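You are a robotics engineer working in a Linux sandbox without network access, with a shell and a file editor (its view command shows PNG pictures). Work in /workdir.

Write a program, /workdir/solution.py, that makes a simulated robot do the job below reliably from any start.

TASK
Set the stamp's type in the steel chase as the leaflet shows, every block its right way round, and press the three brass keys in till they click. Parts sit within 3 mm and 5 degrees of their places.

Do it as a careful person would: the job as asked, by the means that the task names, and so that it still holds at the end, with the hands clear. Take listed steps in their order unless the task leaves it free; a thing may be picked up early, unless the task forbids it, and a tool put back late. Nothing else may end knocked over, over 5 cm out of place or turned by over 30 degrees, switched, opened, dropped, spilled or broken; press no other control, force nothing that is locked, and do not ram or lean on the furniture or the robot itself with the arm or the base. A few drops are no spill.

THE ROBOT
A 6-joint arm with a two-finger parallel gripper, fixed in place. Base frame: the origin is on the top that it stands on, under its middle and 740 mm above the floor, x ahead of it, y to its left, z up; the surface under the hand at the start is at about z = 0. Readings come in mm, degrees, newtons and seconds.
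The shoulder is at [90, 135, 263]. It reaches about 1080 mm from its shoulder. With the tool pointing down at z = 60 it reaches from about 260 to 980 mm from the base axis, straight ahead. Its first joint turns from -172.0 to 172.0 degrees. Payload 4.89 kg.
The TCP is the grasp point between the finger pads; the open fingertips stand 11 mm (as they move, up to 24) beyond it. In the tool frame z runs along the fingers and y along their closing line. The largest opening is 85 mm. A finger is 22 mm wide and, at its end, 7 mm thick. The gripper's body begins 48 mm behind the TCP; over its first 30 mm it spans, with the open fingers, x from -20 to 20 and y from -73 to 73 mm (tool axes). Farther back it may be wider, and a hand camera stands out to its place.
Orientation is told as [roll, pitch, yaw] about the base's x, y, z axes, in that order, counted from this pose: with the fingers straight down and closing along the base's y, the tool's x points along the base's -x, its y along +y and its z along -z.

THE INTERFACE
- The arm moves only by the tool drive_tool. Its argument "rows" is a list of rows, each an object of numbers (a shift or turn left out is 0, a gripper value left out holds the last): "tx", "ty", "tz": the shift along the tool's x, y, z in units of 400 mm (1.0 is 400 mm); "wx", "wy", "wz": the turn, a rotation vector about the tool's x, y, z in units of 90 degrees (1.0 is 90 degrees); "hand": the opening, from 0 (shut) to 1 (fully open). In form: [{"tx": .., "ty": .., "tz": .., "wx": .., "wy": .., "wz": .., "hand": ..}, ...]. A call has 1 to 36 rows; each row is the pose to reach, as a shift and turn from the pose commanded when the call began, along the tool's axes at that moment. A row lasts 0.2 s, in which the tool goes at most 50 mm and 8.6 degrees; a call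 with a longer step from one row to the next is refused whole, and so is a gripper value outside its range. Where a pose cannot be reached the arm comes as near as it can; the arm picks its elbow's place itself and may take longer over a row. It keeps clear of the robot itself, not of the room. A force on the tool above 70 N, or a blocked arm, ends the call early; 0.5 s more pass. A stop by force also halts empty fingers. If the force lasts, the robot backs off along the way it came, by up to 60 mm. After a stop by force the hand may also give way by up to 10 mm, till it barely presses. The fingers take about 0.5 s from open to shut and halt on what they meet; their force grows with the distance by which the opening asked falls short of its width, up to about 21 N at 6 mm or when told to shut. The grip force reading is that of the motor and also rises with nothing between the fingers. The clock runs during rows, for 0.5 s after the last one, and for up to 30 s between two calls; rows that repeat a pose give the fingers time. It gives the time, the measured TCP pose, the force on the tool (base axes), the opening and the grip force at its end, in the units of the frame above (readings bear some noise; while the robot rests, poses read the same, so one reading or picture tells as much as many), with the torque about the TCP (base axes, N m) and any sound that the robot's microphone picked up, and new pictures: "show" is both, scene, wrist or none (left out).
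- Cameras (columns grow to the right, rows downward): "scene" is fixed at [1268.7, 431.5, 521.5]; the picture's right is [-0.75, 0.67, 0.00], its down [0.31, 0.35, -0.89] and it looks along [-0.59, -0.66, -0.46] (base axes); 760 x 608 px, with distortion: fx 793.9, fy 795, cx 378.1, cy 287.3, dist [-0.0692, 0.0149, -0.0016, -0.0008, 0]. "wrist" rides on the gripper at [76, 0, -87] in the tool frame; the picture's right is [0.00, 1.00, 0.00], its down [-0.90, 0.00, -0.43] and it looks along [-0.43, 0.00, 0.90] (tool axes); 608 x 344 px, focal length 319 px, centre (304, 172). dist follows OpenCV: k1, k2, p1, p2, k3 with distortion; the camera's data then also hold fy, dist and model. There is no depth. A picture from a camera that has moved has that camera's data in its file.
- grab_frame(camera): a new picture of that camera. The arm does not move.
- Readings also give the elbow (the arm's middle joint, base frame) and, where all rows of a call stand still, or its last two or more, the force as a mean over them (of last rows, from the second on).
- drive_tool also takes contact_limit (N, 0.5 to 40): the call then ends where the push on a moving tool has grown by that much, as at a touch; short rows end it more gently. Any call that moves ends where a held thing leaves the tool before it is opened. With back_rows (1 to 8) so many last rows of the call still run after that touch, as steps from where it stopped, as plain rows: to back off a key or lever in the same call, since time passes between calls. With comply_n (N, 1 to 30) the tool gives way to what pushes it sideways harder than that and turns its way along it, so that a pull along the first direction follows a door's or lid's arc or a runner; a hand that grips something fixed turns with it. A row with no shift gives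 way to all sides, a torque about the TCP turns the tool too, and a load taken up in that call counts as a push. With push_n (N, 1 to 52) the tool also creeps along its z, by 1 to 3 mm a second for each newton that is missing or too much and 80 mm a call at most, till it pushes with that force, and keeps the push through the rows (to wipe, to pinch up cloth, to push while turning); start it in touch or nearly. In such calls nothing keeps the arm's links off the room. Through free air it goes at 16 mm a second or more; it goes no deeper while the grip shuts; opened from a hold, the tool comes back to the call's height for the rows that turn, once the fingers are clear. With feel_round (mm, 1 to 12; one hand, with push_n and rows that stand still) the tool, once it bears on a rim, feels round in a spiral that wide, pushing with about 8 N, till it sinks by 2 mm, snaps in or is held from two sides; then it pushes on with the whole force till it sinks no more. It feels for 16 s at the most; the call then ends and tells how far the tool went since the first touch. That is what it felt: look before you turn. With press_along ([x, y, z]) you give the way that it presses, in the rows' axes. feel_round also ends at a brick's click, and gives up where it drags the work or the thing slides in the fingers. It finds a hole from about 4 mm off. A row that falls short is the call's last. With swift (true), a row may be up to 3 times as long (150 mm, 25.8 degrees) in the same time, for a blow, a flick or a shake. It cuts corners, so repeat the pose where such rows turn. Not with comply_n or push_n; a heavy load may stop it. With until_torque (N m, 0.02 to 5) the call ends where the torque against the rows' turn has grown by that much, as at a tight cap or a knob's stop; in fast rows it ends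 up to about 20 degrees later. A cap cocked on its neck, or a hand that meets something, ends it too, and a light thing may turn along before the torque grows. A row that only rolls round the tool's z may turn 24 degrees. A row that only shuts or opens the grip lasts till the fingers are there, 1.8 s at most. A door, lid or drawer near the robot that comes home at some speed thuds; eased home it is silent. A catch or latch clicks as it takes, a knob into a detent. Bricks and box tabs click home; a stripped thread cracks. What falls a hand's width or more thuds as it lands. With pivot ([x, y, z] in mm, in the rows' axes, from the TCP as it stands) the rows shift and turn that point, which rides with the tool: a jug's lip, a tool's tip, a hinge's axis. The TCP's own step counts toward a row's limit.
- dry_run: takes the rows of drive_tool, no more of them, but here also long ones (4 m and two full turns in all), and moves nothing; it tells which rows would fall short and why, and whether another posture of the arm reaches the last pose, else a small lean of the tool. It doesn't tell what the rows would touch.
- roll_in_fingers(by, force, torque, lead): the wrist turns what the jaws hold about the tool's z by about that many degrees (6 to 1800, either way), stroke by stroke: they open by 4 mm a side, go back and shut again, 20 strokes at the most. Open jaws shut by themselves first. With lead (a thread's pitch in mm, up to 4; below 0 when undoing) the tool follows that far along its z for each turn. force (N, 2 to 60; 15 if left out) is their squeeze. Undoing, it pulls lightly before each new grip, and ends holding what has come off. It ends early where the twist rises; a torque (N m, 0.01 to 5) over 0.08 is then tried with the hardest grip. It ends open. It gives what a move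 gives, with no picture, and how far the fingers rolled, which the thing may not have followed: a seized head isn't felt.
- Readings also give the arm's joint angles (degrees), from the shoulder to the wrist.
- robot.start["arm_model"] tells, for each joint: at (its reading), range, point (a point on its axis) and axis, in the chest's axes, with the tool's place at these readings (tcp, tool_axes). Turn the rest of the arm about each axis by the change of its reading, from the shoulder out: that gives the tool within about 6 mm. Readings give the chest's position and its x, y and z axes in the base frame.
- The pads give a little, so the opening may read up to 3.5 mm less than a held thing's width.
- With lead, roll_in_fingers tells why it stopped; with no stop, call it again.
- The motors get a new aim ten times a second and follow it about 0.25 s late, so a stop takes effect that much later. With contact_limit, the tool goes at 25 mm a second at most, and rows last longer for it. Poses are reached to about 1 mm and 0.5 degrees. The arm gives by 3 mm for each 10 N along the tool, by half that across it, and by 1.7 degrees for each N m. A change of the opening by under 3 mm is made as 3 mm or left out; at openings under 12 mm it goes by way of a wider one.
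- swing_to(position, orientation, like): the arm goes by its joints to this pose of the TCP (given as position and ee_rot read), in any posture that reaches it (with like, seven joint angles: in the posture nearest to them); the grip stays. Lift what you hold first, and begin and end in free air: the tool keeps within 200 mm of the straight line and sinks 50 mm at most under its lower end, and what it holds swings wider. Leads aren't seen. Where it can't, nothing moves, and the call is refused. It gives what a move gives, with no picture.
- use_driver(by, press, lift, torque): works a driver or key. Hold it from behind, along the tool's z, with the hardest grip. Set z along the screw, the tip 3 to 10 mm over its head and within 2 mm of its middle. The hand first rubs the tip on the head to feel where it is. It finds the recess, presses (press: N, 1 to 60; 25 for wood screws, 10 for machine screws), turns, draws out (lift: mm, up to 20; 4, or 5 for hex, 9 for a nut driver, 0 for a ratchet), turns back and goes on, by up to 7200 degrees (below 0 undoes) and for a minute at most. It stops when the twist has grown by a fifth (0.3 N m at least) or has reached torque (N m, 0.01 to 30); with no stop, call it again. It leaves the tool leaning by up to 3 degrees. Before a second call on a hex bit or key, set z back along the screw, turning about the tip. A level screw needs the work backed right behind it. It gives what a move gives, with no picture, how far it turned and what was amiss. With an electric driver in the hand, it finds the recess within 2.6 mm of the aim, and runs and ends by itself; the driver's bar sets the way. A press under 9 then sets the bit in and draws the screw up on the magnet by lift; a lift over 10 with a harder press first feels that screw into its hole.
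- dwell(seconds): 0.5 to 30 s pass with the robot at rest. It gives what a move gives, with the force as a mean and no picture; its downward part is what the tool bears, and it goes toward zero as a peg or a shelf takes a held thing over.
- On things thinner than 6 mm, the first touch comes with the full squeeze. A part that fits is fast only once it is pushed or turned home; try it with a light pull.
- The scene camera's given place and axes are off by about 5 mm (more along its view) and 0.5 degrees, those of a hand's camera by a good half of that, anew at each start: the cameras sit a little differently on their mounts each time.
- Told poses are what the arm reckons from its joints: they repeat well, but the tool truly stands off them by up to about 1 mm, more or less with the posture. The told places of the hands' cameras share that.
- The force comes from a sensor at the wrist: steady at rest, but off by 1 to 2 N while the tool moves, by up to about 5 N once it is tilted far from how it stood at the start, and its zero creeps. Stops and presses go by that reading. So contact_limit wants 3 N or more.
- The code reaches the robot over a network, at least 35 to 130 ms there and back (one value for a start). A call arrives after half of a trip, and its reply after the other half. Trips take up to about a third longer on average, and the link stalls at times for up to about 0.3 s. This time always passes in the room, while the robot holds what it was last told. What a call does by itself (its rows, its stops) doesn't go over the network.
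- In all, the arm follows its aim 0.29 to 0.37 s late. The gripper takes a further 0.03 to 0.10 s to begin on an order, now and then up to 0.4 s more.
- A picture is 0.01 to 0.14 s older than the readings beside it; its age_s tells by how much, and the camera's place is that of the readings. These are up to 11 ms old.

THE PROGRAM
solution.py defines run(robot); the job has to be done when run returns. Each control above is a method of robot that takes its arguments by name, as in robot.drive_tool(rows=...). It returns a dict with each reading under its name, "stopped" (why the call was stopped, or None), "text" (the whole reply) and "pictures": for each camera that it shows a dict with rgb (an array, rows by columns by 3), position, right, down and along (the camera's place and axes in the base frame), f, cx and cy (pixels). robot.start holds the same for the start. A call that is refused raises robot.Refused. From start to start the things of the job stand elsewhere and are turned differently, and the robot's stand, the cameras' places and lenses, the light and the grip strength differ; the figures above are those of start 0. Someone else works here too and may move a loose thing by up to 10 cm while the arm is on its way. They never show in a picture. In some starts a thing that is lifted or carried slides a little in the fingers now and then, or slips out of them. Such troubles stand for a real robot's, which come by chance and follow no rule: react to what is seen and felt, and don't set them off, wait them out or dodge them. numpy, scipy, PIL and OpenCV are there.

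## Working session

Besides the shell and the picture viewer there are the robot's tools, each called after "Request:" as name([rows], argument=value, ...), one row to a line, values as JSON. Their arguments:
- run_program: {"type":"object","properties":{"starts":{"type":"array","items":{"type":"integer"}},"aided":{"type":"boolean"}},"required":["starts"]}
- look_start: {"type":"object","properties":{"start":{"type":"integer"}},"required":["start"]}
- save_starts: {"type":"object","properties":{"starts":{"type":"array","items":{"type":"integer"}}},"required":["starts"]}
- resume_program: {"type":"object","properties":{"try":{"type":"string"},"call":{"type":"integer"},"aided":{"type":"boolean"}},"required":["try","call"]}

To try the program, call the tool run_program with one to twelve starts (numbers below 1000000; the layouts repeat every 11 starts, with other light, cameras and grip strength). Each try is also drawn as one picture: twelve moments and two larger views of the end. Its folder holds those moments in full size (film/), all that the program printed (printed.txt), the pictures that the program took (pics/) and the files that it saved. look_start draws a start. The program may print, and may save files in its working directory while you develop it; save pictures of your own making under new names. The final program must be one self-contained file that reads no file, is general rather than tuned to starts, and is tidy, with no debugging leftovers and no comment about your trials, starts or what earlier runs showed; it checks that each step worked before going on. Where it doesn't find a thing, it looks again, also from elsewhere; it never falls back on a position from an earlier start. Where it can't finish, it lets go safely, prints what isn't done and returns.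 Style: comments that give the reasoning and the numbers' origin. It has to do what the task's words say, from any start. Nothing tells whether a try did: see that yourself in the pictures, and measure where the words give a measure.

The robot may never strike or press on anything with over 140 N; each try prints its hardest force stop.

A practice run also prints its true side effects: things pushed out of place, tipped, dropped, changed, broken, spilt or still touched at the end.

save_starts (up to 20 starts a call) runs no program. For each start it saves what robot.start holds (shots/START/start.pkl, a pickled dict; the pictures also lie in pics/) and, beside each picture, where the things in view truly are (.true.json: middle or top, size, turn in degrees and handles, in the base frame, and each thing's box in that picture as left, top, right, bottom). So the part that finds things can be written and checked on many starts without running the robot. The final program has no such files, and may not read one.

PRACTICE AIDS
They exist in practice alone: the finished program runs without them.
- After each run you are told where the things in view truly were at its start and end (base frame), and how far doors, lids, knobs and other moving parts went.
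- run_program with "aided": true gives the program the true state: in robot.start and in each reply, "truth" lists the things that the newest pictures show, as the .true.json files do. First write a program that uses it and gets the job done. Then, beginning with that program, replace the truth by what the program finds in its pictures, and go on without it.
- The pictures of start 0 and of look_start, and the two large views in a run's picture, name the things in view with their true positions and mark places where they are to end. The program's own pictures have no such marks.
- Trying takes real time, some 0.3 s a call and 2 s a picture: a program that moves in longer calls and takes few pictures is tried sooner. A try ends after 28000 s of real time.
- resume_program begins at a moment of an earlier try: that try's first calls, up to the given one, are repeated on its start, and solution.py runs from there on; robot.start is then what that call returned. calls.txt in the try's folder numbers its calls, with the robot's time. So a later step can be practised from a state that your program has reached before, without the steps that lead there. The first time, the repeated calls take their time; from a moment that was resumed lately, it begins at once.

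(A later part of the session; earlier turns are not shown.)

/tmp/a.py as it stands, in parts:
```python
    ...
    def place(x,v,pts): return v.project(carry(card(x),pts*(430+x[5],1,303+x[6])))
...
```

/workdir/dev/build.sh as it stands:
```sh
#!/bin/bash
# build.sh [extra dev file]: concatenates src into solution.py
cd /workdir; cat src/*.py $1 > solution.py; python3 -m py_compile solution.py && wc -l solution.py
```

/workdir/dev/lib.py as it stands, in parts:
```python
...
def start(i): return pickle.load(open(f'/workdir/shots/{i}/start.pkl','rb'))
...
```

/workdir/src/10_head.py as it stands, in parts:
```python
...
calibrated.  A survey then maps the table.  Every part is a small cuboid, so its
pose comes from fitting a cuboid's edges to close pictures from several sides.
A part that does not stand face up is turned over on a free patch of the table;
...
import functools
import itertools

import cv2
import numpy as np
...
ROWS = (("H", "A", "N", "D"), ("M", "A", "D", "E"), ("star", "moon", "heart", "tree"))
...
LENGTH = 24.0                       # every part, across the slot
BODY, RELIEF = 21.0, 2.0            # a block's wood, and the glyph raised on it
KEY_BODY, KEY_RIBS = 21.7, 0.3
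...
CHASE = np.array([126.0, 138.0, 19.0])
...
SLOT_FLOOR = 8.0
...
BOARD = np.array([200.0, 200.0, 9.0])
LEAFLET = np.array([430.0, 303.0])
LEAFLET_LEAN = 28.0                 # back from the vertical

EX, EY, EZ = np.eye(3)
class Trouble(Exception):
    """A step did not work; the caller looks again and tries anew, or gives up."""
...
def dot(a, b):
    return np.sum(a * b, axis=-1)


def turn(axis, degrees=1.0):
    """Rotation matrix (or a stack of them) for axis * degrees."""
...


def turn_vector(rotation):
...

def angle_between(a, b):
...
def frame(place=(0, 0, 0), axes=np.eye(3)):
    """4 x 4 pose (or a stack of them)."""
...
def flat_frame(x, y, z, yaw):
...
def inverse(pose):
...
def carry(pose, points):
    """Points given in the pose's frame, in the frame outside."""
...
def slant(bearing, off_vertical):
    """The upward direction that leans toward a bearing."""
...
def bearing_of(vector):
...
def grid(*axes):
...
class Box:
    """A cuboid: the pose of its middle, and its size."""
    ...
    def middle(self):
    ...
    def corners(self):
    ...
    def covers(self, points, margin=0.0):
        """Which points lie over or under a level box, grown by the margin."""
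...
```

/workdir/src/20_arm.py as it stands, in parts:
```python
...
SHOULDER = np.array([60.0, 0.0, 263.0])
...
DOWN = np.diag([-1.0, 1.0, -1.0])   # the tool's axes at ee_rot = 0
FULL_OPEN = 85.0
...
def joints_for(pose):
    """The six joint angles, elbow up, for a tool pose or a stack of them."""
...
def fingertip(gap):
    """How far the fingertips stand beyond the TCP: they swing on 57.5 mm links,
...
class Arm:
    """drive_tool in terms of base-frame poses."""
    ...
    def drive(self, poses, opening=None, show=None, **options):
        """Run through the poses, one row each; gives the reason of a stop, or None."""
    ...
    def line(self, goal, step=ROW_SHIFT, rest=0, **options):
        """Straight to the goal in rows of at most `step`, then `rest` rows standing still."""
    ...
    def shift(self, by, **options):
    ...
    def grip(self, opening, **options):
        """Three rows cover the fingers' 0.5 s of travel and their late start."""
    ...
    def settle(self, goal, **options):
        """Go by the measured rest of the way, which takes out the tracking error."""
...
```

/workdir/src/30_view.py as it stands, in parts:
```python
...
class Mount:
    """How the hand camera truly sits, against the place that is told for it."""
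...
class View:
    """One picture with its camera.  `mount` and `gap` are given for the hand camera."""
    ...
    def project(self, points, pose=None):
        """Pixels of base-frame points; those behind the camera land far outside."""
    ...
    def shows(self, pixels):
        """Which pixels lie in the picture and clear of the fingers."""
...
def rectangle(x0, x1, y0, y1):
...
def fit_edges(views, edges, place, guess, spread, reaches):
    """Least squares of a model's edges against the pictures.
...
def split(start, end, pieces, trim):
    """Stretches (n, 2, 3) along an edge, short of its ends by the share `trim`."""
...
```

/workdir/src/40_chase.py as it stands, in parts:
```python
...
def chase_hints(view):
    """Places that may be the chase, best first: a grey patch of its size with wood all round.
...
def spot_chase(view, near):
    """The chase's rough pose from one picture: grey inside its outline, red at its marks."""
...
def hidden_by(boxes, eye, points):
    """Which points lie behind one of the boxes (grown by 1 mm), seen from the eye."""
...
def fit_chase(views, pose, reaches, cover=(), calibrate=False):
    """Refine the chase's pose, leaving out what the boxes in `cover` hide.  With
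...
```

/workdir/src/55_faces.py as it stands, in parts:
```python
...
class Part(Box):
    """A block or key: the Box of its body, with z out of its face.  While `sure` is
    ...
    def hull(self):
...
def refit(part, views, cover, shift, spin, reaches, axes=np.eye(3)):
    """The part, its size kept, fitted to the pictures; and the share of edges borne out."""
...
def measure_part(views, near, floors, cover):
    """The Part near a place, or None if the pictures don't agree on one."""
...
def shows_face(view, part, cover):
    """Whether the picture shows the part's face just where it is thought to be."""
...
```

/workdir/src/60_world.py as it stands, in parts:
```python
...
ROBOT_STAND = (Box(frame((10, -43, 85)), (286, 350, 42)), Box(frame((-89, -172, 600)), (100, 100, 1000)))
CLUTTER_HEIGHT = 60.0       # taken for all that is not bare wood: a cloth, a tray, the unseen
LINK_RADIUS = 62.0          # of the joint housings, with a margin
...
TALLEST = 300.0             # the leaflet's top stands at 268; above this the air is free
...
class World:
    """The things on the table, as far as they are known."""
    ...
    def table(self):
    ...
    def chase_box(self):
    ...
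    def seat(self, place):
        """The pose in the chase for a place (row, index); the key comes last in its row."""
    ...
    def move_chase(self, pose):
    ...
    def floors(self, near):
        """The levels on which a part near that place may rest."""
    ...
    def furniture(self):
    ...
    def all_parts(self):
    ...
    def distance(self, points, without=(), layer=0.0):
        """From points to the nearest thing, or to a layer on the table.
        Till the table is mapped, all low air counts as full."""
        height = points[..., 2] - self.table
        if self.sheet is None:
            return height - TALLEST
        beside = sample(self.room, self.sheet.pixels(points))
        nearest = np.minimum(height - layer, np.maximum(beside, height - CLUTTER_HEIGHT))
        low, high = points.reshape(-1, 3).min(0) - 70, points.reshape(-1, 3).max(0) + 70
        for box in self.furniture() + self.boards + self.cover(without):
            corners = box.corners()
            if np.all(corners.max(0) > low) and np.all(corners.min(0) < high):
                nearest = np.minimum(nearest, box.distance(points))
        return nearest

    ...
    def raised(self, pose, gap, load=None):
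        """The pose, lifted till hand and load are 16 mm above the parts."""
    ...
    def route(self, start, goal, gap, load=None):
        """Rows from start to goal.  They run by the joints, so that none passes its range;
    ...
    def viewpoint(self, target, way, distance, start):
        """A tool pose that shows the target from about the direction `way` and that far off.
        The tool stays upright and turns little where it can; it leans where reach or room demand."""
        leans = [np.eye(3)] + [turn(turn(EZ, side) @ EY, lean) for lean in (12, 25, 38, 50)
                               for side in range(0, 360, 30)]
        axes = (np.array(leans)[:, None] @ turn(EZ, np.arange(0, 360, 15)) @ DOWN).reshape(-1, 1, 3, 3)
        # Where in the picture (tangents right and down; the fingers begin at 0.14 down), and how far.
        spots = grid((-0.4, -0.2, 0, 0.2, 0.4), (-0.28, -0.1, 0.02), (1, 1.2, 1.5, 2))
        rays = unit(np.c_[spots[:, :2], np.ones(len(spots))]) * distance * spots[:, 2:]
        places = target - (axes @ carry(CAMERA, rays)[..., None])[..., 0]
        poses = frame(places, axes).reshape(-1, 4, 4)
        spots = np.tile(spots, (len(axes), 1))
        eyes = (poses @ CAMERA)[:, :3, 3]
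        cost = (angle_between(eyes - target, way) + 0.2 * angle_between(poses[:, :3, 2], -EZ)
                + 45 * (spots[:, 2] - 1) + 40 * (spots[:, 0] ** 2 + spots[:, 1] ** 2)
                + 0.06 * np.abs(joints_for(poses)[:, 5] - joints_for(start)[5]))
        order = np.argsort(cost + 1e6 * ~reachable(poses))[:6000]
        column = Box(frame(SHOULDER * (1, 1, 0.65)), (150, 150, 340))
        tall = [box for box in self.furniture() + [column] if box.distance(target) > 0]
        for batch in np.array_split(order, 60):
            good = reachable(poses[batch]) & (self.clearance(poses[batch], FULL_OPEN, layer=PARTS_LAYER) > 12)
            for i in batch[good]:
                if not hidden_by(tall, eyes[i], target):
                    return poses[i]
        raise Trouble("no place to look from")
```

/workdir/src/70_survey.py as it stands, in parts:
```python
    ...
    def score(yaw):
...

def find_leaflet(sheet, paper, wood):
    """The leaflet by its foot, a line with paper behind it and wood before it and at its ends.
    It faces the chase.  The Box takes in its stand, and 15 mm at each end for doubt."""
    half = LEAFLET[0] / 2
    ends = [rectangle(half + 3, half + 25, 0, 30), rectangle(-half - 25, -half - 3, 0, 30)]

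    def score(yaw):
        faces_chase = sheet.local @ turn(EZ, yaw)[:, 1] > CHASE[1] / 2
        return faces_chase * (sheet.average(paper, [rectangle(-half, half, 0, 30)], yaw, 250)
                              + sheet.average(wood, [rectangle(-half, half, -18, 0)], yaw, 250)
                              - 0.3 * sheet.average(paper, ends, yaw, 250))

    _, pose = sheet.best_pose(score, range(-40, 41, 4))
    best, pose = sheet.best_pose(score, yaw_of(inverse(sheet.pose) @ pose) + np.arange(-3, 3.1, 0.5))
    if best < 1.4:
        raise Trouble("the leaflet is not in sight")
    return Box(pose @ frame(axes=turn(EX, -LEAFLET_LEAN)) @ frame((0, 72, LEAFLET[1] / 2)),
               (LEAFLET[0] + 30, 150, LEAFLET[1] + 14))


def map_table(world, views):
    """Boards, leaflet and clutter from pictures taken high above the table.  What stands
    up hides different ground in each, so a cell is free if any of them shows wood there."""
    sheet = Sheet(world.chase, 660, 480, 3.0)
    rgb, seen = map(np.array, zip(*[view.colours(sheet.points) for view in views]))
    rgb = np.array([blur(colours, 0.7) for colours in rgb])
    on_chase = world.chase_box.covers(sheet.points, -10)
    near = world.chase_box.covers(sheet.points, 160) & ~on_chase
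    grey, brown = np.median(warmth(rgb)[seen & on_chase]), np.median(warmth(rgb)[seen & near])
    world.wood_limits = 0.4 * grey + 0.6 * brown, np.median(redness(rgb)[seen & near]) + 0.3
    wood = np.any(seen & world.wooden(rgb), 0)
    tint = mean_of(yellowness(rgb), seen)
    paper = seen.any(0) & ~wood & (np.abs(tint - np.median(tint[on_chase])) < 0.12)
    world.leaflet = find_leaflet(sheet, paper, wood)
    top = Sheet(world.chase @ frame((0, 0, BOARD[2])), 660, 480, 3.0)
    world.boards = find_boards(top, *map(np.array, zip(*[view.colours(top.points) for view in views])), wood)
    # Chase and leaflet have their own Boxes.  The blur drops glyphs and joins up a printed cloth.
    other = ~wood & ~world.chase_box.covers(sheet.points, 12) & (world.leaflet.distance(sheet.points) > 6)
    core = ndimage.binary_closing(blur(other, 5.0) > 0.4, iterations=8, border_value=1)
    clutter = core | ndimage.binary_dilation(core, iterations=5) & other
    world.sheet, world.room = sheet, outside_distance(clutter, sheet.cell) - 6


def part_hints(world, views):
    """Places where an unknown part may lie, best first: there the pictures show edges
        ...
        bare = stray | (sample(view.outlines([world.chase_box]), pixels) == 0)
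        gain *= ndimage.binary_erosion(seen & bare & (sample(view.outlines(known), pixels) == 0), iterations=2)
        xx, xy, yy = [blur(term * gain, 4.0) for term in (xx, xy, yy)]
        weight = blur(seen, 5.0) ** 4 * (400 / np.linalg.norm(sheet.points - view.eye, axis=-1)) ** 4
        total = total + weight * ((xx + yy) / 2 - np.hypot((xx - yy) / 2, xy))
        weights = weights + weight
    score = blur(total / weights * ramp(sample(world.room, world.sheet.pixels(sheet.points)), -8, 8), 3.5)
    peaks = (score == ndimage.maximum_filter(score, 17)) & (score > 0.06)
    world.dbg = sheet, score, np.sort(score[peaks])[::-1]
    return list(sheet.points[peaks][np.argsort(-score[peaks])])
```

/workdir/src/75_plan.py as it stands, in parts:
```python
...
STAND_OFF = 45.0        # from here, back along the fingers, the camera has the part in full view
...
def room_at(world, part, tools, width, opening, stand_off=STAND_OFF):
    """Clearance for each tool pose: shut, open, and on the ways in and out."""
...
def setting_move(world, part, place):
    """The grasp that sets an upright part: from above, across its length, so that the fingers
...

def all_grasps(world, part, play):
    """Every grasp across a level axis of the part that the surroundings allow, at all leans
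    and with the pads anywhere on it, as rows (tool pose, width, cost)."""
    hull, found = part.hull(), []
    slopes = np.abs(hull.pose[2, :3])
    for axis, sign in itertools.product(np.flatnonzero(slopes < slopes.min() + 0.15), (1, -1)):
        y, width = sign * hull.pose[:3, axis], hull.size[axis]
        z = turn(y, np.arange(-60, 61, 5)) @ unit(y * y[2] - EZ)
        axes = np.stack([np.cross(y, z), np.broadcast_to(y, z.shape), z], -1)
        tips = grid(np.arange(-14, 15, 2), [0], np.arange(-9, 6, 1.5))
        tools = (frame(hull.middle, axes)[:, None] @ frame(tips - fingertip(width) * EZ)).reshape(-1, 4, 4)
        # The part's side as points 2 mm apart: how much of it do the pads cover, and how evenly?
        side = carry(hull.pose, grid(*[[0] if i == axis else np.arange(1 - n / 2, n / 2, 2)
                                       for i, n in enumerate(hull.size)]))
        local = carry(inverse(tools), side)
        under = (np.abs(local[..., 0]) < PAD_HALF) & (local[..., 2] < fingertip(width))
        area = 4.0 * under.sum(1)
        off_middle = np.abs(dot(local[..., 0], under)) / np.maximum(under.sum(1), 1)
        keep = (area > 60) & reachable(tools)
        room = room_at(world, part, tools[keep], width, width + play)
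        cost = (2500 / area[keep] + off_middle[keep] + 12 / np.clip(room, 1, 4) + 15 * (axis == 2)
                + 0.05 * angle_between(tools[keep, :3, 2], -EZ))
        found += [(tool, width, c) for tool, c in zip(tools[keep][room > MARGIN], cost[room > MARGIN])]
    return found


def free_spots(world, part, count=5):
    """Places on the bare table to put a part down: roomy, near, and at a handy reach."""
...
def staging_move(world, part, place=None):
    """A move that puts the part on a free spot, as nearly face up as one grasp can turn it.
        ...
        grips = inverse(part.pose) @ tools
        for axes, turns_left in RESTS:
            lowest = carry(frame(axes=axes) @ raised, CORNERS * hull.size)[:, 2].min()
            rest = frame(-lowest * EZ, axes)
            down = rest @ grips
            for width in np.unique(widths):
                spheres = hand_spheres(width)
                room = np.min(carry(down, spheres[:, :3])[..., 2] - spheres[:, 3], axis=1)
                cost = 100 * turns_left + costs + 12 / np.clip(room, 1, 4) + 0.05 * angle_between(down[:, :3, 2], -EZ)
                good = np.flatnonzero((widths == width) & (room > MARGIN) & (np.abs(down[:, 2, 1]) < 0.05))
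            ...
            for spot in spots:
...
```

View /workdir/v/a.png

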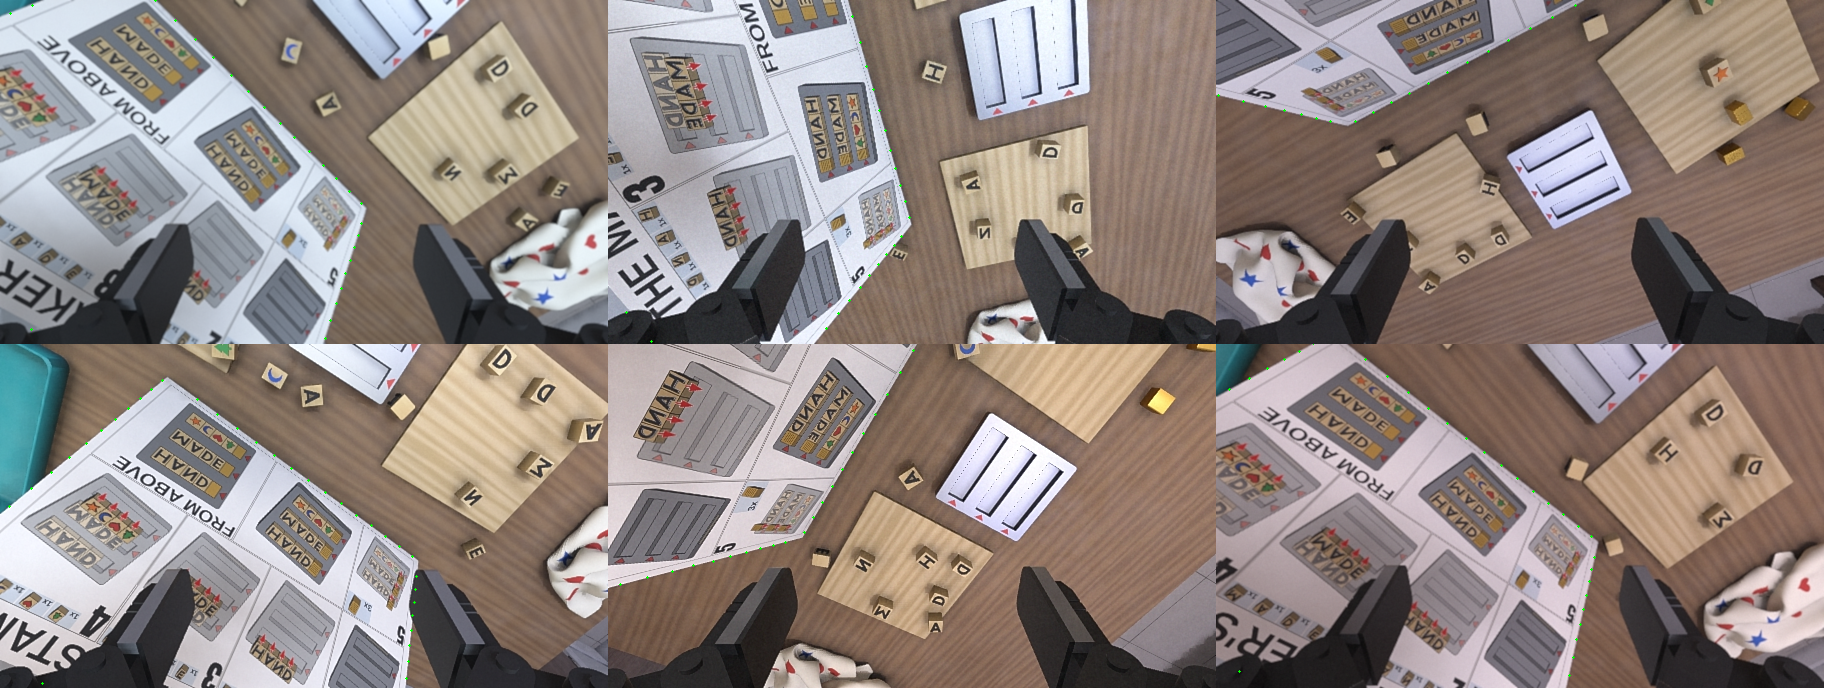

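```bash
cd /workdir && python3 - <<'E'
s=open('src/10_head.py').read()
s=s.replace("LEAFLET = np.array([430.0, 303.0])\nLEAFLET_LEAN = 28.0                 # back from the vertical","LEAFLET = np.array([420.0, 297.0])  # an A3 card on a stand\nLEAFLET_LEAN, LEAFLET_FOOT = 30.0, 6.0      # back from the vertical; its lower edge's height")
open('src/10_head.py','w').write(s)
s=open('src/70_survey.py').read()
s=s.replace("def find_leaflet(sheet, paper, wood):","def find_leaflet(views, sheet, paper, wood):")
s=s.replace('''    It faces the chase.  The Box takes in its stand, and 15 mm at each end for doubt."""''','''    It faces the chase.  Its edges then give it to about 2 mm; the Box allows 4, and takes in the stand."""''')
a=s.index("    return Box(pose @ frame(axes=turn(EX, -LEAFLET_LEAN))"); b=s.index("def map_table")
s=s[:a]+'''    corners = np.insert(rectangle(-half, half, 0, LEAFLET[1]), 1, 0, axis=1)
    edges = np.concatenate([split(a, b, 14, 0.03) for a, b in zip(corners, np.roll(corners, -1, 0))])

    def card(x):
        return pose @ flat_frame(x[0], x[1], LEAFLET_FOOT, x[2]) @ frame(axes=turn(EX, -LEAFLET_LEAN))

    x, _ = fit_edges(views, lambda x, view: (edges, np.ones(len(edges)), np.zeros(len(edges))),
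                     lambda x, view, points: view.project(carry(card(x), points)),
                     np.zeros(3), (15, 8, 3), (12, 8, 5, 3, 2))
    return Box(card(x) @ frame((0, 72, LEAFLET[1] / 2)), (LEAFLET[0] + 8, 152, LEAFLET[1] + 8))


'''+s[b:]
s=s.replace("find_leaflet(sheet, paper, wood)\n","find_leaflet(views, sheet, paper, wood)\n")
s=s.replace("(world.leaflet.distance(sheet.points) > 6)","(world.leaflet.distance(sheet.points) > 10)")
s=s.replace("    world.dbg = sheet, score, np.sort(score[peaks])[::-1]\n","")
open('src/70_survey.py','w').write(s)
s=open('src/75_plan.py').read()
s=s.replace("+ 0.05 * angle_between(tools[keep, :3, 2], -EZ))","+ lean_cost(tools[keep]))").replace("+ 0.05 * angle_between(down[:, :3, 2], -EZ)","+ lean_cost(down)")
s=s.replace('''def all_grasps(''','''def lean_cost(tools):
    """Leaning far brings the hand's body close to the table."""
    return (angle_between(tools[:, :3, 2], -EZ) / 32) ** 4


def all_grasps(''')
open('src/75_plan.py','w').write(s)
E
cat > src/80_scout.py <<'E'
# ---------------------------------------------------------------- looking
ALL_KINDS = [kind for row in ROWS for kind in row + ("key",)]


class Scout:
    """Moves the hand through free air, and keeps the World up to date from its pictures."""

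    def __init__(self, arm, world):
        self.arm, self.world, self.mount = arm, world, Mount()

    def view(self):
        return View(self.arm.reply["pictures"]["wrist"], self.mount, self.arm.gap)

    def rise(self, load=None):
        """Straight up, out from between the parts."""
        arm = self.arm
        arm.aim = arm.pose
        above = self.world.raised(arm.aim, arm.gap, load)
        if above[2, 3] > arm.aim[2, 3] + 4:
            arm.line(above, step=15)

    def travel(self, goal, opening, load=None, show=None):
        """To a pose above the parts.  Two still rows at the end let the arm come to rest,
        as it follows 0.35 s late and a picture may be 0.14 s old."""
        arm = self.arm
        self.rise(load)
        rows = self.world.route(arm.aim, goal, max(arm.gap, opening), load)
        stop = arm.drive(rows + rows[-1:] * 2, opening, show)
        if stop:
            raise Trouble(f"a move ended early ({stop[:60]})")

    def look_at(self, target, way, distance):
        self.travel(self.world.viewpoint(target, way, distance, self.arm.pose), FULL_OPEN, show="wrist")
        return self.view()

    def looks(self, shots):
        """A picture for each (target, way, distance) that the arm can get to."""
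        views = []
        for shot in shots:
            try:
                views.append(self.look_at(*shot))
            except Trouble:
                continue
        return views

    def round_about(self, target, bearings):
        """Bearings counted from the side that faces the robot, in the order that spares the wrist."""
        bearings = bearing_of(-target) + np.array(bearings)
        side = dot(np.cross(-target, self.arm.pose[:3, 0]), EZ)
        return bearings[::-1] if side > 0 else bearings

    # ------------------------------------------------------------ the table
    def find_chase(self, hints):
        """Look at each hint, then all round the robot, till the chase's edges are found."""
        sweep = [radius * slant(bearing, 90) for radius in (550, 850) for bearing in (0, -40, -80, -120, 120, 80, 40)]
        for hint in list(hints) + sweep:
            for view in self.looks([(hint, EZ, 420)]):
                pose = spot_chase(view, hint)
                if pose is None:
                    continue
                if np.linalg.norm((pose[:3, 3] - hint)[:2]) > 70:
                    view = self.look_at(pose[:3, 3], EZ, 420)
                    pose = spot_chase(view, pose[:3, 3])
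                if pose is not None:
                    pose, _, support = fit_chase([view], pose, (5, 3, 2, 1.5))
                    if support > 0.4:
                        pose[2, 3] = self.world.table
                        self.world.move_chase(pose)
                        return view
        raise Trouble("the chase was not found")

    def survey(self, distance):
        """Pictures from above till each spot within the parts' range round the chase is in two of them."""
        world = self.world
        spots = carry(world.chase, grid(np.arange(-480, 481, 30), np.arange(-300, 301, 30), [0]))
        spots = spots[(ROBOT_STAND[0].distance(spots + 85 * EZ) > 10) & (np.linalg.norm(spots, axis=1) < 1200)]
        wanted, views = np.full(len(spots), 2.0), []
        nearby = np.linalg.norm(spots[:, None] - spots, axis=-1) / distance
        for _ in range(int(14 * (420 / distance) ** 2)):
            gain = (nearby < 0.35) @ np.maximum(wanted, 0)
            if gain.max() < 12:
                break
            best = np.argmax(gain - 0.02 * np.linalg.norm(spots - self.arm.pose[:3, 3], axis=1))
            wanted[nearby[best] < 0.12] -= 1
            for view in self.looks([(spots[best], EZ, distance)]):
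                close = np.linalg.norm(spots - view.eye, axis=1) < 1.5 * distance
                wanted -= close * view.shows(view.project(spots)) * ~hidden_by(ROBOT_BODY, view.eye, spots)
                views.append(view)
        return views

    def calibrate(self, first):
        """The camera's true mount, from the chase seen from four sides, at different slants and distances."""
        world = self.world
        top = carry(world.chase, CHASE[2] * EZ)
        slants, distances = (25, 42, 12, 25), (170, 210, 240, 190)
        bearings = self.round_about(top, (-135, -45, 45, 135))
        views = self.looks([(top, slant(b, s), d) for b, s, d in zip(bearings, slants, distances)])
        pose, error, support = fit_chase(views + [first], world.chase, (12, 9, 6, 4, 3, 2, 1.5, 1.5),
                                         world.cover()[1:], calibrate=True)
        if len(views) < 3 or support < 0.6:
            raise Trouble("the chase's edges don't agree between the pictures")
        self.mount.error = error
        world.move_chase(pose)

    def map_all(self, hints):
        first = self.find_chase(hints)
        views = self.survey(420) + [first]
        map_table(self.world, views)        # good enough to come lower ...
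        self.calibrate(first)
        map_table(self.world, views)        # ... and now to the millimetre
        return views

    # ------------------------------------------------------------ the parts
    def inspect(self, near):
        """The Part near a place, from three close pictures; None if there is none.
        If its face can't be read, it is looked at from lower down, on the sides in question."""
        world = self.world
        near = np.array([*near[:2], world.floors(near).mean() + 12])
        views = self.looks([(near, slant(b, 38), 160) for b in self.round_about(near, (-120, 0, 120))])
        part = measure_part(views, near, world.floors(near), world.cover()) if len(views) > 1 else None
        tried = []
        while part and not part.sure and len(tried) < (2 if part.kind == "key" else 3):
            faces = [sign * part.pose[:3, axis] for axis in (2, 1, 0) for sign in (1, -1)]
            faces = [f for f in faces if f[2] > -0.6 and all(dot(f, t) < 0.9 for t in tried)]
            tried.append(faces[0])
            way = slant(bearing_of(faces[0]), np.clip(angle_between(faces[0], EZ), 20, 55))
            views += self.looks([(part.middle, way, 130)])
            part = measure_part(views, part.middle, world.floors(near), world.cover()) or part
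        if part:
            world.parts.append(part)
        print("inspect", np.round(near), part and (part.kind, part.sure, np.round(part.middle), round(part.pose[2, 2], 2), np.round(part.stats, 2)), len(views))
        return part

    def missing(self):
        """How many parts are not accounted for; an unread block may be any of them."""
        parts = self.world.all_parts()
        keys = sum(part.kind == "key" for part in parts)
        read = [part.kind for part in parts if part.sure]
        blocks = sum(max(ALL_KINDS.count(kind) - read.count(kind), 0) for kind in GLYPHS)
        unread = sum(not part.sure and part.kind != "key" for part in parts)
        return max(len(ROWS) - keys, 0) + max(blocks - unread, 0)

    def follow_hints(self, views, patience=4):
        """Inspect the best hints till all parts are known, or till too many were false.
        The hints are drawn anew after each round, as parts that touch make only one."""
        failed = []
        while self.missing() and len(failed) < patience:
            hints = [hint for hint in part_hints(self.world, views)
                     if all(np.linalg.norm(hint - place) > 15 for place in failed)][:self.missing()]
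            if not hints:
                return
            while hints and self.missing():
                hint = hints.pop(np.argmin(np.linalg.norm(hints - self.arm.pose[:3, 3], axis=1)))
                if not self.inspect(hint):
                    failed.append(hint)

    def search(self, near=None):
        """Find what is missing: round a place first, then over the whole table, ever closer."""
        if near is not None and self.missing():
            near = np.array([*near[:2], self.world.table])
            self.follow_hints(self.looks([(near, slant(b, 20), 300) for b in self.round_about(near, (-90, 90))]), 3)
        for distance in (400, 280):
            if self.missing():
                self.follow_hints(self.survey(distance), 8)


E
cat > src/90_job.py <<'E'
# ---------------------------------------------------------------- handling
TOUCH = 4.0             # N; contact_limit wants 3 or more
TRIES = 10              # handlings of parts for one place, before giving up
KEY_PLAY = 0.7          # a key has 1.5 mm of play in its row, and a chamfer to find the rest


class Setter:
    """Takes, turns and sets the parts."""

    def __init__(self, robot):
        self.arm, self.world = Arm(robot), World()
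        self.scout = Scout(self.arm, self.world)
        self.move, self.held = None, None       # while a part is in the fingers: its Move, its pose in the tool
        self.fast = set()                       # rows whose key has clicked

    @property
    def load(self):
        return Part(self.move.part.kind, self.held, True).hull()

    def holds(self):
        """The pads give by up to 3.5 mm; a part that sits askew reads too wide."""
        return -4.5 < self.arm.gap - self.move.width < 2.5

    def feel(self, goal, step=3.0):
        """Toward the goal till something is touched; says whether it was."""
        touched = self.arm.line(goal, step=step, contact_limit=TOUCH) is not None
        if self.move and self.arm.gap < self.move.width - 4.5:
            raise Trouble("the part slipped out")
        return touched

    def steady(self, goal):
        """Settle at the goal to 0.3 mm sideways, which the slot's 0.5 mm of play asks for."""
        for _ in range(4):
            self.arm.settle(goal)
            if np.linalg.norm((self.arm.pose - goal)[:2, 3]) < 0.3:
                return

    def take(self, move):
        """Look at the part once more from just before it, then close on it and lift it."""
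        arm, world, scout, part = self.arm, self.world, self.scout, move.part
        before = move.tool @ frame((0, 0, -STAND_OFF))
        above = world.raised(before, move.opening)
        low = above[2, 3] > before[2, 3] + 2
        scout.travel(above if low else before, move.opening, show=None if low else "wrist")
        if low and arm.line(before, step=8, rest=2, contact_limit=TOUCH + 2, show="wrist"):
            raise Trouble("something is in the hand's way")
        view, cover = scout.view(), world.cover([part])
        found, support = refit(part, [view], cover, (3, 3, 0.3), (0, 0, 4), (5, 3, 2, 1.5))
        world.parts.remove(part)
        self.last_seen = part.middle
        print("take", part.kind, "%.2f" % support, np.round(found.middle - part.middle, 1), "lean %d" % angle_between(move.tool[:3, 2], -EZ), move.opening)
        if support < 0.45 or np.linalg.norm(found.middle - part.middle) > 4:
            raise Trouble(f"the {part.kind} is no longer where it was")
        held = inverse(move.tool) @ part.pose
        tool = found.pose @ inverse(held)
        arm.settle(tool @ frame((0, 0, -22)))
        if arm.line(tool, step=4, rest=2, contact_limit=TOUCH + 2):
            arm.line(before, step=10)
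            raise Trouble("the fingers met something")
        held = inverse(arm.pose) @ found.pose
        arm.grip(0)
        self.move, self.held = move, frame(held[:3, 3] * (1, 0, 1), (inverse(move.tool) @ part.pose)[:3, :3])
        if not self.holds():
            self.let_go()
            raise Trouble(f"the {part.kind} is not square in the fingers")
        scout.rise(self.load)

    def carry_to(self, tool, show=None):
        self.scout.travel(self.world.raised(tool, self.move.width, self.load), 0, self.load, show)
        if not self.holds():
            raise Trouble("the part slipped out")

    def let_go(self, opening=None):
        """Open, and draw the fingers back along themselves."""
        arm = self.arm
        self.last_seen = (arm.pose @ self.held)[:3, 3]
        arm.aim = arm.pose
        arm.grip(opening or self.move.opening)
        self.move = self.held = None
        arm.line(arm.aim @ frame((0, 0, -22)), step=8)

    def put_down(self, tool):
        """Onto the table till it touches, wherever the part has slid to in the fingers."""
        self.carry_to(tool)
        self.feel(frame((0, 0, -4)) @ tool)
        self.let_go()

    def stage(self, part, place=None):
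        """Move a part to a free spot, turning it face up on the way; says whether there is a way to."""
        move = staging_move(self.world, part, place)
        if move:
            goal = move.goal @ inverse(part.pose) @ move.tool
            self.take(move)
            self.put_down(goal)
            if not self.scout.inspect(self.last_seen):
                raise Trouble("the part is not where it was put")
        return move is not None

    def aim_at_seat(self, place):
        """With the part held over the chase, one picture gives both; so the errors of
        the arm's own reckoning drop out.  Gives the tool pose that seats the part."""
        world, view = self.world, self.scout.view()
        part = Part(self.move.part.kind, view.tool @ self.held, True)
        found, support = refit(part, [view], [], (2.5, 0.5, 2.5), (0.5, 4, 0.7), (5, 3, 2, 1.5, 1.5), view.tool[:3, :3])
        slide = inverse(part.pose) @ found.pose
        chase, _, borne = fit_chase([view], world.chase, (4, 2.5, 1.5, 1.5), world.cover()[1:] + [found.hull()])
        print("  held %.2f" % support, np.round(slide[:3, 3], 1), np.round(turn_vector(slide[:3, :3]), 1), "chase %.2f" % borne, np.round((inverse(world.chase) @ chase)[:3, 3], 1))
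        if borne < 0.5:
            self.chase_lost = True
            raise Trouble("the chase is no longer where it was")
        world.move_chase(chase)
        # Beyond this, the fingers would stand ahead of the part or down on the chase.
        if (support < 0.45 or not shows_face(view, found, []) or slide[0, 3] < -1.2
                or np.linalg.norm(slide[:3, 3]) > 3 or np.linalg.norm(turn_vector(slide[:3, :3])) > 4):
            raise Trouble("the part has slid in the fingers")
        self.held = inverse(view.tool) @ found.pose
        return world.seat(place) @ inverse(self.held)

    def set_part(self, move, place):
        """Lower the part into its slot short of its place, and slide it up to its neighbour.
        A key has no room for that: it feels for the row's end above the slot, then goes down."""
        arm, world, kind = self.arm, self.world, move.part.kind
        self.take(move)
        along, depth = world.chase[:3, 0], CHASE[2] - SLOT_FLOOR
        self.carry_to(frame(-6 * along) @ world.seat(place) @ inverse(self.held), "wrist")
        seated = self.aim_at_seat(place)

        def at(back, up):
            return frame(up * EZ - back * along) @ seated

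        def off():
            return (arm.pose - seated)[:3, 3] @ world.chase[:3, :3]

        self.steady(at(6, BODY + RELIEF + 3))
        if kind == "key":
            if self.feel(at(6, depth + 2.5), 4):
                raise Trouble("something lies on the slot")
            self.feel(at(-3, depth + 2.5), 1)
            print("  row end", np.round(off(), 1))
            self.steady(at(np.clip(-off()[0], -1, 1) + KEY_PLAY, depth + 2.5))
            self.feel(frame((0, 0, -depth - 6)) @ arm.aim, 2)
        else:
            self.feel(at(6, -4))
        print("  down", np.round(off(), 1))
        if off()[2] > 4:
            raise Trouble(f"the {kind} does not go down into its slot")
        if kind != "key":
            arm.settle(frame((0, 0, 0.8)) @ arm.pose)
            self.feel(frame(11 * along) @ arm.aim, 1.2)
            print("  slid", np.round(off(), 1))
        self.let_go(LENGTH + 6)
        arm.shift((0, 0, 18), rest=2, show="wrist")
        if not self.is_set(kind, place, self.scout.view()):
            raise Trouble(f"the {kind} does not sit in its place")

    def is_set(self, kind, place, view):
        """Whether the picture shows that part in that place; if so, it is noted there."""
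        world = self.world
        part = Part(kind, world.seat(place), True)
        cover = world.cover([world.placed.get(place)])
        found, support = refit(part, [view], cover, (1.5, 0.5, 0.5), (0, 0, 1), (3, 2, 1.5))
        print("  set", kind, "%.2f" % support, np.round((inverse(part.pose) @ found.pose)[:3, 3], 1), shows_face(view, found, []))
        if support > 0.3 and np.linalg.norm(found.middle - part.middle) < 2.5 and shows_face(view, found, []):
            world.placed[place] = part
        return place in world.placed

    def recover(self):
        """After a trouble: put down what is held, and find again what is out of sight."""
        world, scout = self.world, self.scout
        if self.move and self.arm.gap < self.move.width - 4.5:
            self.last_seen = (self.arm.pose @ self.held)[:3, 3]
            self.move = self.held = None
        if self.move:
            scout.rise(self.load)
            tool = self.arm.pose
            part = Part(self.move.part.kind, tool @ self.held, True)
            drop = part.hull().corners()[:, 2].min()
            spot = free_spots(world, part)[0]
            swing = frame(axes=turn(EZ, bearing_of(spot) - bearing_of(part.middle)))
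            self.put_down(frame(spot) @ swing @ frame(-np.array([*part.middle[:2], drop])) @ tool)
        if self.chase_lost:
            scout.map_all([world.chase[:3, 3]])
            self.chase_lost = False
        if scout.missing() and self.last_seen is not None:
            scout.inspect(self.last_seen)
        scout.search(self.last_seen)

    def next_step(self, kind, place):
        """One handling toward getting a part of that kind into that place."""
        world = self.world
        for part in world.parts:
            if world.chase_box.covers(part.middle) and self.stage(part):
                return
        own = [part for part in world.parts if part.kind == kind]
        unread = [part for part in world.parts if not part.sure and part.kind not in (kind, "key") and kind != "key"]
        own.sort(key=lambda part: (not part.sure, np.linalg.norm(part.middle - world.chase[:3, 3])))
        for part in own:
            move = setting_move(world, part, place)
            if move:
                return self.set_part(move, place)
        if not own + unread:
            raise Trouble(f"no {kind} is in sight")
        for part in own + unread:
            if self.stage(part, place):
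                return
        # Hemmed in: clear away the nearest other part, to it or to its place.
        spots = [part.middle for part in own + unread] + [world.seat(place)[:3, 3]]
        others = {part: np.linalg.norm(spots - part.middle, axis=1).min() for part in world.parts if part not in own + unread}
        for part in sorted(others, key=others.get):
            if others[part] < 70 and self.stage(part):
                return
        raise Trouble(f"the {kind} can't be grasped")

    def fill(self, kind, place):
        troubled = False
        for _ in range(TRIES):
            try:
                if troubled:
                    self.recover()
                troubled = False
                self.next_step(kind, place)
            except Trouble as trouble:
                print(f"row {place[0] + 1}, {kind}: {trouble}")
                troubled = True
            if place in self.world.placed:
                return
        raise Trouble(f"the {kind} could not be set")

    def clicked(self, since):
        """Whether the last sound of a fit since that call was its taking, not its coming loose."""
        words = [word for sound in self.arm.sounds[since:] for word in re.findall("snap|click|pop", sound)]
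        return bool(words) and words[-1] != "pop"

    def press(self, row):
        """Press a key with the shut fingertips, 5 N harder each time, till it clicks.  The hand
        gives way sideways meanwhile, since some 6 N across the key would lever it loose again."""
        arm, world = self.arm, self.world
        key = world.seat((row, 4)) @ frame((-KEY_PLAY, 0, KEY_BODY / 2 + KEY_RIBS))
        # With the fingers' width across the slot, their 14 mm stay within the key's 16.
        tools = key @ frame(fingertip(0) * EZ, turn(EZ, (90, -90, 0, 180)) @ DOWN)
        room = room_at(world, world.placed[row, 4], frame((0, 0, 3)) @ tools, 0, 0, 25)
        tool = tools[np.argmin(np.abs(joints_for(tools)[:, 5] - joints_for(arm.pose)[5]) + (0, 0, 400, 400) + 1e4 * (room <= 0))]
        since = len(arm.sounds)
        self.scout.travel(world.raised(tool, 0), 0)
        self.steady(frame((0, 0, 7)) @ tool)
        self.feel(frame((0, 0, -3)) @ tool, 2)
        for force in range(7, 53, 5):
            if self.clicked(since):
                break
            arm.drive([arm.aim] * 6, push_n=force, comply_n=1)
            print("  press", force, np.round(arm.force, 1), arm.sounds[-1])
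        arm.aim = arm.pose
        arm.shift((0, 0, 30), step=5)
        return self.clicked(since)

    def work(self, scene):
        scout = self.scout
        self.last_seen, self.chase_lost = None, False
        scout.follow_hints(scout.map_all(chase_hints(scene)))
        scout.search()
        for row, kinds in enumerate(ROWS):
            for index, kind in enumerate(kinds):
                self.fill(kind, (row, index))
        for row in range(len(ROWS)):
            since = len(self.arm.sounds)
            self.fill("key", (row, 4))
            if self.clicked(since) or any(self.press(row) for _ in range(3)):
                self.fast.add(row)
        scout.look_at(self.world.chase[:3, 3], EZ, 220)


def run(robot):
    setter = Setter(robot)
    try:
        setter.work(View(robot.start["pictures"]["scene"]))
    except Trouble as trouble:
        print("Stopped:", trouble)
    print("placed", len(setter.world.placed), "fast", setter.fast)
E
python3 - <<'E'
s=open('/workdir/src/10_head.py').read().replace("import itertools\n","import itertools\nimport re\n"); open('/workdir/src/10_head.py','w').write(s)
s=open('/workdir/src/60_world.py').read()
s=s.replace('''CLUTTER_HEIGHT = 60.0 ''','''ROBOT_BODY = ROBOT_STAND + (Box(frame(SHOULDER * (1, 1, 0.65)), (150, 150, 340)),)     # with the arm's base
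CLUTTER_HEIGHT = 60.0 ''')
s=s.replace('''        column = Box(frame(SHOULDER * (1, 1, 0.65)), (150, 150, 340))
        tall = [box for box in self.furniture() + [column] if box.distance(target) > 0]
''','''        tall = [box for box in self.furniture() + [ROBOT_BODY[-1]] if box.distance(target) > 0]
''')
s=s.replace('''        if self.sheet is None:
            return height - TALLEST''','''        if self.room is None:
            return height - TALLEST''')
open('/workdir/src/60_world.py','w').write(s)
E
dev/build.sh
```

```text
1834 solution.py
```

Request:
run_program(starts=[0,3])

```text
start 0: the program ran to its end; ended at 734 s after 241 calls; force stops 0; side effects: type n0 is still touched; picture: runs/012_start0/film.png
truly, at the start (base frame, mm): letter h block middle [712.0, -232.0, 12.0], turned -32.0 degrees; letter a block middle [1022.0, -77.0, 21.0], turned 26.0 degrees; letter n block middle [950.0, -214.0, 21.0], turned 82.0 degrees; letter d block middle [846.0, -111.0, 21.0], turned -19.0 degrees; letter m block middle [996.0, -153.0, 21.0], turned -88.0 degrees; letter a block middle [868.0, -217.0, 21.0], turned -174.0 degrees; letter d block middle [941.0, -82.0, 21.0], turned 78.0 degrees; letter e block middle [963.0, -349.0, 12.0], turned -40.0 degrees; star block middle [541.0, -137.0, 21.0], turned 175.0 degrees; moon block middle [572.0, -212.0, 21.0], turned -41.0 degrees; heart block middle [336.0, -141.0, 12.0], turned -129.0 degrees; tree block middle [577.0, -269.0, 12.0], turned -90.0 degrees; brass key middle [614.0, -122.0, 17.0], turned -38.0 degrees; brass key middle [518.0, -54.0, 17.0], turned 93.0 degrees; brass key middle [467.0, -96.0, 17.0], turned -27.0 degrees; ornament board middle [541.0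, -137.0, 5.0], turned -179.0 degrees
truly, at the end (base frame, mm): letter h block middle [683.0, -167.0, 20.0], turned 0.0 degrees; letter a block middle [1022.0, -77.0, 21.0], turned 26.0 degrees; letter n block middle [731.0, -166.0, 62.0], turned 0.0 degrees; letter d block middle [846.0, -111.0, 21.0], turned -19.0 degrees; letter m block middle [996.0, -153.0, 21.0], turned -88.0 degrees; letter a block middle [705.0, -167.0, 20.0], turned -180.0 degrees; letter d block middle [941.0, -82.0, 21.0], turned 78.0 degrees; letter e block middle [963.0, -349.0, 12.0], turned -40.0 degrees; star block middle [541.0, -137.0, 21.0], turned 175.0 degrees; moon block middle [572.0, -212.0, 21.0], turned -41.0 degrees; heart block middle [336.0, -141.0, 12.0], turned -129.0 degrees; tree block middle [577.0, -269.0, 12.0], turned -90.0 degrees; brass key middle [614.0, -122.0, 17.0], turned -38.0 degrees; brass key middle [518.0, -54.0, 17.0], turned 93.0 degrees; brass key middle [467.0, -96.0, 17.0], turned -27.0 degrees; steel chase middle [722.0, -123.0, 10.0], turned 180.0 degrees
in the fingers
inspect [626.  87.  12.] ('N', np.True_, array([626.,  87.,  10.]), np.float64(1.0), array([0.7 , 0.76, 0.76])) 3
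take N 0.88 [-0.   0.1  0.1] lean 0 34.0
  held 0.80 [ 1.2  0.  -1.3] [-0.   0.5  0. ] chase 0.96 [ 0.4 -0.2  0.2]
row 1, N: the part has slid in the fingers
inspect [628.  87.  12.] ('N', np.True_, array([628.,  87.,  10.]), np.float64(1.0), array([0.73, 0.76, 0.75])) 3
take N 0.90 [-0.2  0.1  0.1] lean 0 34.0
  held 0.81 [ 1.   0.  -1.4] [-0.   1.4  0. ] chase 0.96 [-0.2  0.2 -0.2]
row 1, N: the part has slid in the fingers
inspect [626.  87.  12.] ('N', np.True_, array([627.,  87.,  10.]), np.float64(1.0), array([0.7 , 0.72, 0.73])) 3
take N 0.91 [-0.2  0.3  0.1] lean 0 34.0
  held 0.81 [ 0.3  0.  -0.4] [-0.   2.8 -0. ] chase 0.96 [-0.  -0.2  0. ]
row 1, N: the part has slid in the fingers
inspect [626.  86.  12.] ('N', np.True_, array([626.,  87.,  10.]), np.float64(1.0), array([0.79, 0.82, 0.78])) 3
take N 0.83 [ 0.1 -0.   0.1] lean 0 34.0
  held 0.81 [ 0.4  0.  -0.4] [-0.   2.6 -0. ] chase 0.96 [-0.3  0.1  0. ]
row 1, N: the part has slid in the fingers
inspect [626.  87.  12.] ('N', np.True_, array([626.,  86.,  10.]), np.float64(1.0), array([0.74, 0.75, 0.74])) 3
take N 0.88 [-0.1  0.2  0.1] lean 0 34.0
  held 0.81 [ 1.2  0.  -1.3] [-0.  -1.5  0. ] chase 0.96 [0.5 0.1 0. ]
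row 1, N: the part has slid in the fingers
inspect [627.  87.  12.] ('N', np.True_, array([627.,  87.,  11.]), np.float64(1.0), array([0.71, 0.77, 0.75])) 3
take N 0.88 [0.2 0.  0.1] lean 0 34.0
  held 0.81 [ 1.5  0.  -1.3] [-0.  0.  0.] chase 0.96 [-0.2 -0.1 -0. ]
row 1, N: the part has slid in the fingers
inspect [627.  87.  12.] ('N', np.True_, array([627.,  87.,  10.]), np.float64(1.0), array([0.79, 0.8 , 0.78])) 3
take N 0.85 [-0.   0.3  0. ] lean 0 34.0
  held 0.83 [ 1.8  0.  -1.2] [-0.  -1.8  0. ] chase 0.96 [0.  0.1 0.1]
row 1, N: the part has slid in the fingers
inspect [626.  87.  12.] ('N', np.True_, array([626.,  87.,  10.]), np.float64(1.0), array([0.72, 0.74, 0.74])) 3
take N 0.87 [0.1 0.1 0.1] lean 0 34.0
  held 0.92 [ 1.9  0.  -1.3] [-0.  -2.2  0. ] chase 0.96 [ 0.1  0.1 -0.2]
row 1, N: the part has slid in the fingers
inspect [626.  87.  12.] ('N', np.True_, array([626.,  87.,  10.]), np.float64(1.0), array([0.74, 0.79, 0.76])) 3
take N 0.90 [-0.1  0.1  0. ] lean 0 34.0
  held 0.83 [ 0.4 -0.  -0.5] [-0.   2.4  0. ] chase 0.96 [-0.  -0.   0.2]
row 1, N: the part has slid in the fingers
Stopped: the N could not be set
placed 2 fast set()

start 3: the program ran to its end; ended at 831 s after 267 calls; force stops 0; side effects: none; picture: runs/012_start3/film.png
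truly, at the start (base frame, mm): letter h block middle [466.0, -702.0, 21.0], turned -3.0 degrees; letter a block middle [665.0, -758.0, 21.0], turned -119.0 degrees; letter n block middle [461.0, -843.0, 12.0], turned -59.0 degrees; letter d block middle [547.0, -668.0, 21.0], turned 131.0 degrees; letter m block middle [595.0, -803.0, 21.0], turned -132.0 degrees; letter a block middle [385.0, -736.0, 11.0], turned 22.0 degrees; letter d block middle [593.0, -712.0, 21.0], turned -38.0 degrees; letter e block middle [560.0, -882.0, 21.0], turned 142.0 degrees; star block middle [250.0, -474.0, 21.0], turned 139.0 degrees; moon block middle [241.0, -630.0, 9.0], turned 38.0 degrees; heart block middle [151.0, -502.0, 21.0], turned -140.0 degrees; tree block middle [184.0, -527.0, 21.0], turned -41.0 degrees; brass key middle [341.0, -395.0, 11.0], turned 47.0 degrees; brass key middle [287.0, -422.0, 20.0], turned 145.0 degrees; brass key middle [264.0, -341.0, 12.0], turned 79.0 degrees; ornament board middle [250.0, -474.0, 5.0], turned 145.0 degrees
truly, at the end (base frame, mm): letter h block middle [365.0, -601.0, 20.0], turned -45.0 degrees; letter a block middle [665.0, -758.0, 21.0], turned -119.0 degrees; letter n block middle [458.0, -544.0, 31.0], turned 143.0 degrees; letter d block middle [547.0, -668.0, 21.0], turned 131.0 degrees; letter m block middle [595.0, -803.0, 21.0], turned -132.0 degrees; letter a block middle [381.0, -617.0, 20.0], turned 135.0 degrees; letter d block middle [593.0, -712.0, 21.0], turned -38.0 degrees; letter e block middle [560.0, -882.0, 21.0], turned 142.0 degrees; star block middle [250.0, -474.0, 21.0], turned 139.0 degrees; moon block middle [241.0, -630.0, 9.0], turned 38.0 degrees; heart block middle [151.0, -502.0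, 21.0], turned -140.0 degrees; tree block middle [184.0, -527.0, 21.0], turned -41.0 degrees; brass key middle [341.0, -395.0, 11.0], turned 47.0 degrees; brass key middle [264.0, -341.0, 12.0], turned 79.0 degrees; steel chase middle [424.0, -598.0, 10.0], turned 135.0 degrees; ornament board middle [250.0, -474.0, 5.0], turned 145.0 degrees
 0.88])) 3
take A 0.86 [-0.3  0.   0.1] lean 0 34.0
  held 0.83 [ 1.6 -0.  -1.1] [ 0.  -2.1 -0. ] chase 0.96 [ 0.1  0.2 -0.3]
  down [-5.9  0.2 -0.4]
  slid [ 1.8 -0.2  0.7]
  set A 0.92 [-1.  -0.1 -0.1] True
take N 0.86 [0.1 0.1 0.1] lean 4 33.0
inspect [ 504. -407.   12.] ('N', np.True_, array([ 504., -406.,   12.]), np.float64(0.0), array([0.76, 0.69, 0.65])) 3
take N 0.79 [-0.   0.2  0. ] lean 45 30.0
inspect [ 504. -407.   12.] ('N', np.True_, array([ 504., -407.,   10.]), np.float64(1.0), array([0.8 , 0.79, 0.79])) 3
take N 0.92 [-0.1 -0.   0.1] lean 0 34.0
  held 0.85 [-1.9  0.  -2.2] [-0.   1.6 -0. ] chase 0.96 [ 0.4 -0.   0.3]
row 1, N: the part has slid in the fingers
inspect [ 503. -407.   12.] ('N', np.True_, array([ 503., -406.,   10.]), np.float64(1.0), array([0.8 , 0.75, 0.78])) 3
take N 0.88 [-0.2  0.1  0.1] lean 0 34.0
row 1, N: a move ended early (stopped in row 5: the held thing left the tool; the commande)
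inspect [ 441. -570.   26.] None 3
inspect [ 480. -487.   12.] ('N', np.True_, array([ 481., -486.,   10.]), np.float64(1.0), array([0.76, 0.71, 0.76])) 3
take N 0.86 [ 0.1 -0.   0.1] lean 0 34.0
  held 0.83 [ 2.1  0.  -1.8] [-0.   0.2  0. ] chase 0.97 [-0.3  0.  -0.1]
row 1, N: the part has slid in the fingers
inspect [ 505. -407.   12.] ('N', np.True_, array([ 505., -407.,   10.]), np.float64(1.0), array([0.77, 0.79, 0.79])) 3
take N 0.87 [0.1 0.  0.1] lean 0 34.0
  held 0.83 [ 0.2  0.  -0.4] [-0.   2.8  0. ] chase 0.97 [ 0.1 -0.3  0.1]
row 1, N: the part has slid in the fingers
inspect [ 505. -407.   12.] ('N', np.True_, array([ 505., -407.,   10.]), np.float64(1.0), array([0.77, 0.8 , 0.76])) 3
take N 0.86 [-0.2  0.1  0.1] lean 0 34.0
  held 0.85 [ 0.6  0.  -0.9] [-0.   2.4  0. ] chase 0.96 [-0.3  0.1  0.1]
row 1, N: the part has slid in the fingers
inspect [ 504. -407.   12.] ('N', np.True_, array([ 504., -407.,   10.]), np.float64(1.0), array([0.79, 0.8 , 0.78])) 3
take N 0.85 [0.2 0.  0.1] lean 0 34.0
  held 0.88 [ 2.1  0.  -1.8] [-0.  -0.5  0. ] chase 0.96 [0.2 0.  0.1]
row 1, N: the part has slid in the fingers
inspect [ 504. -406.   12.] ('N', np.True_, array([ 504., -406.,   10.]), np.float64(1.0), array([0.79, 0.81, 0.79])) 3
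take N 0.89 [-0.2  0.1  0.1] lean 0 34.0
  held 0.81 [-0.4 -0.  -0.9] [-0.   2.7  0. ] chase 0.97 [ 0.1  0.1 -0.2]
row 1, N: the part has slid in the fingers
row 1, N: a move ended early (stopped in row 6: the held thing left the tool; the commande)
Stopped: the N could not be set
placed 2 fast set()
```

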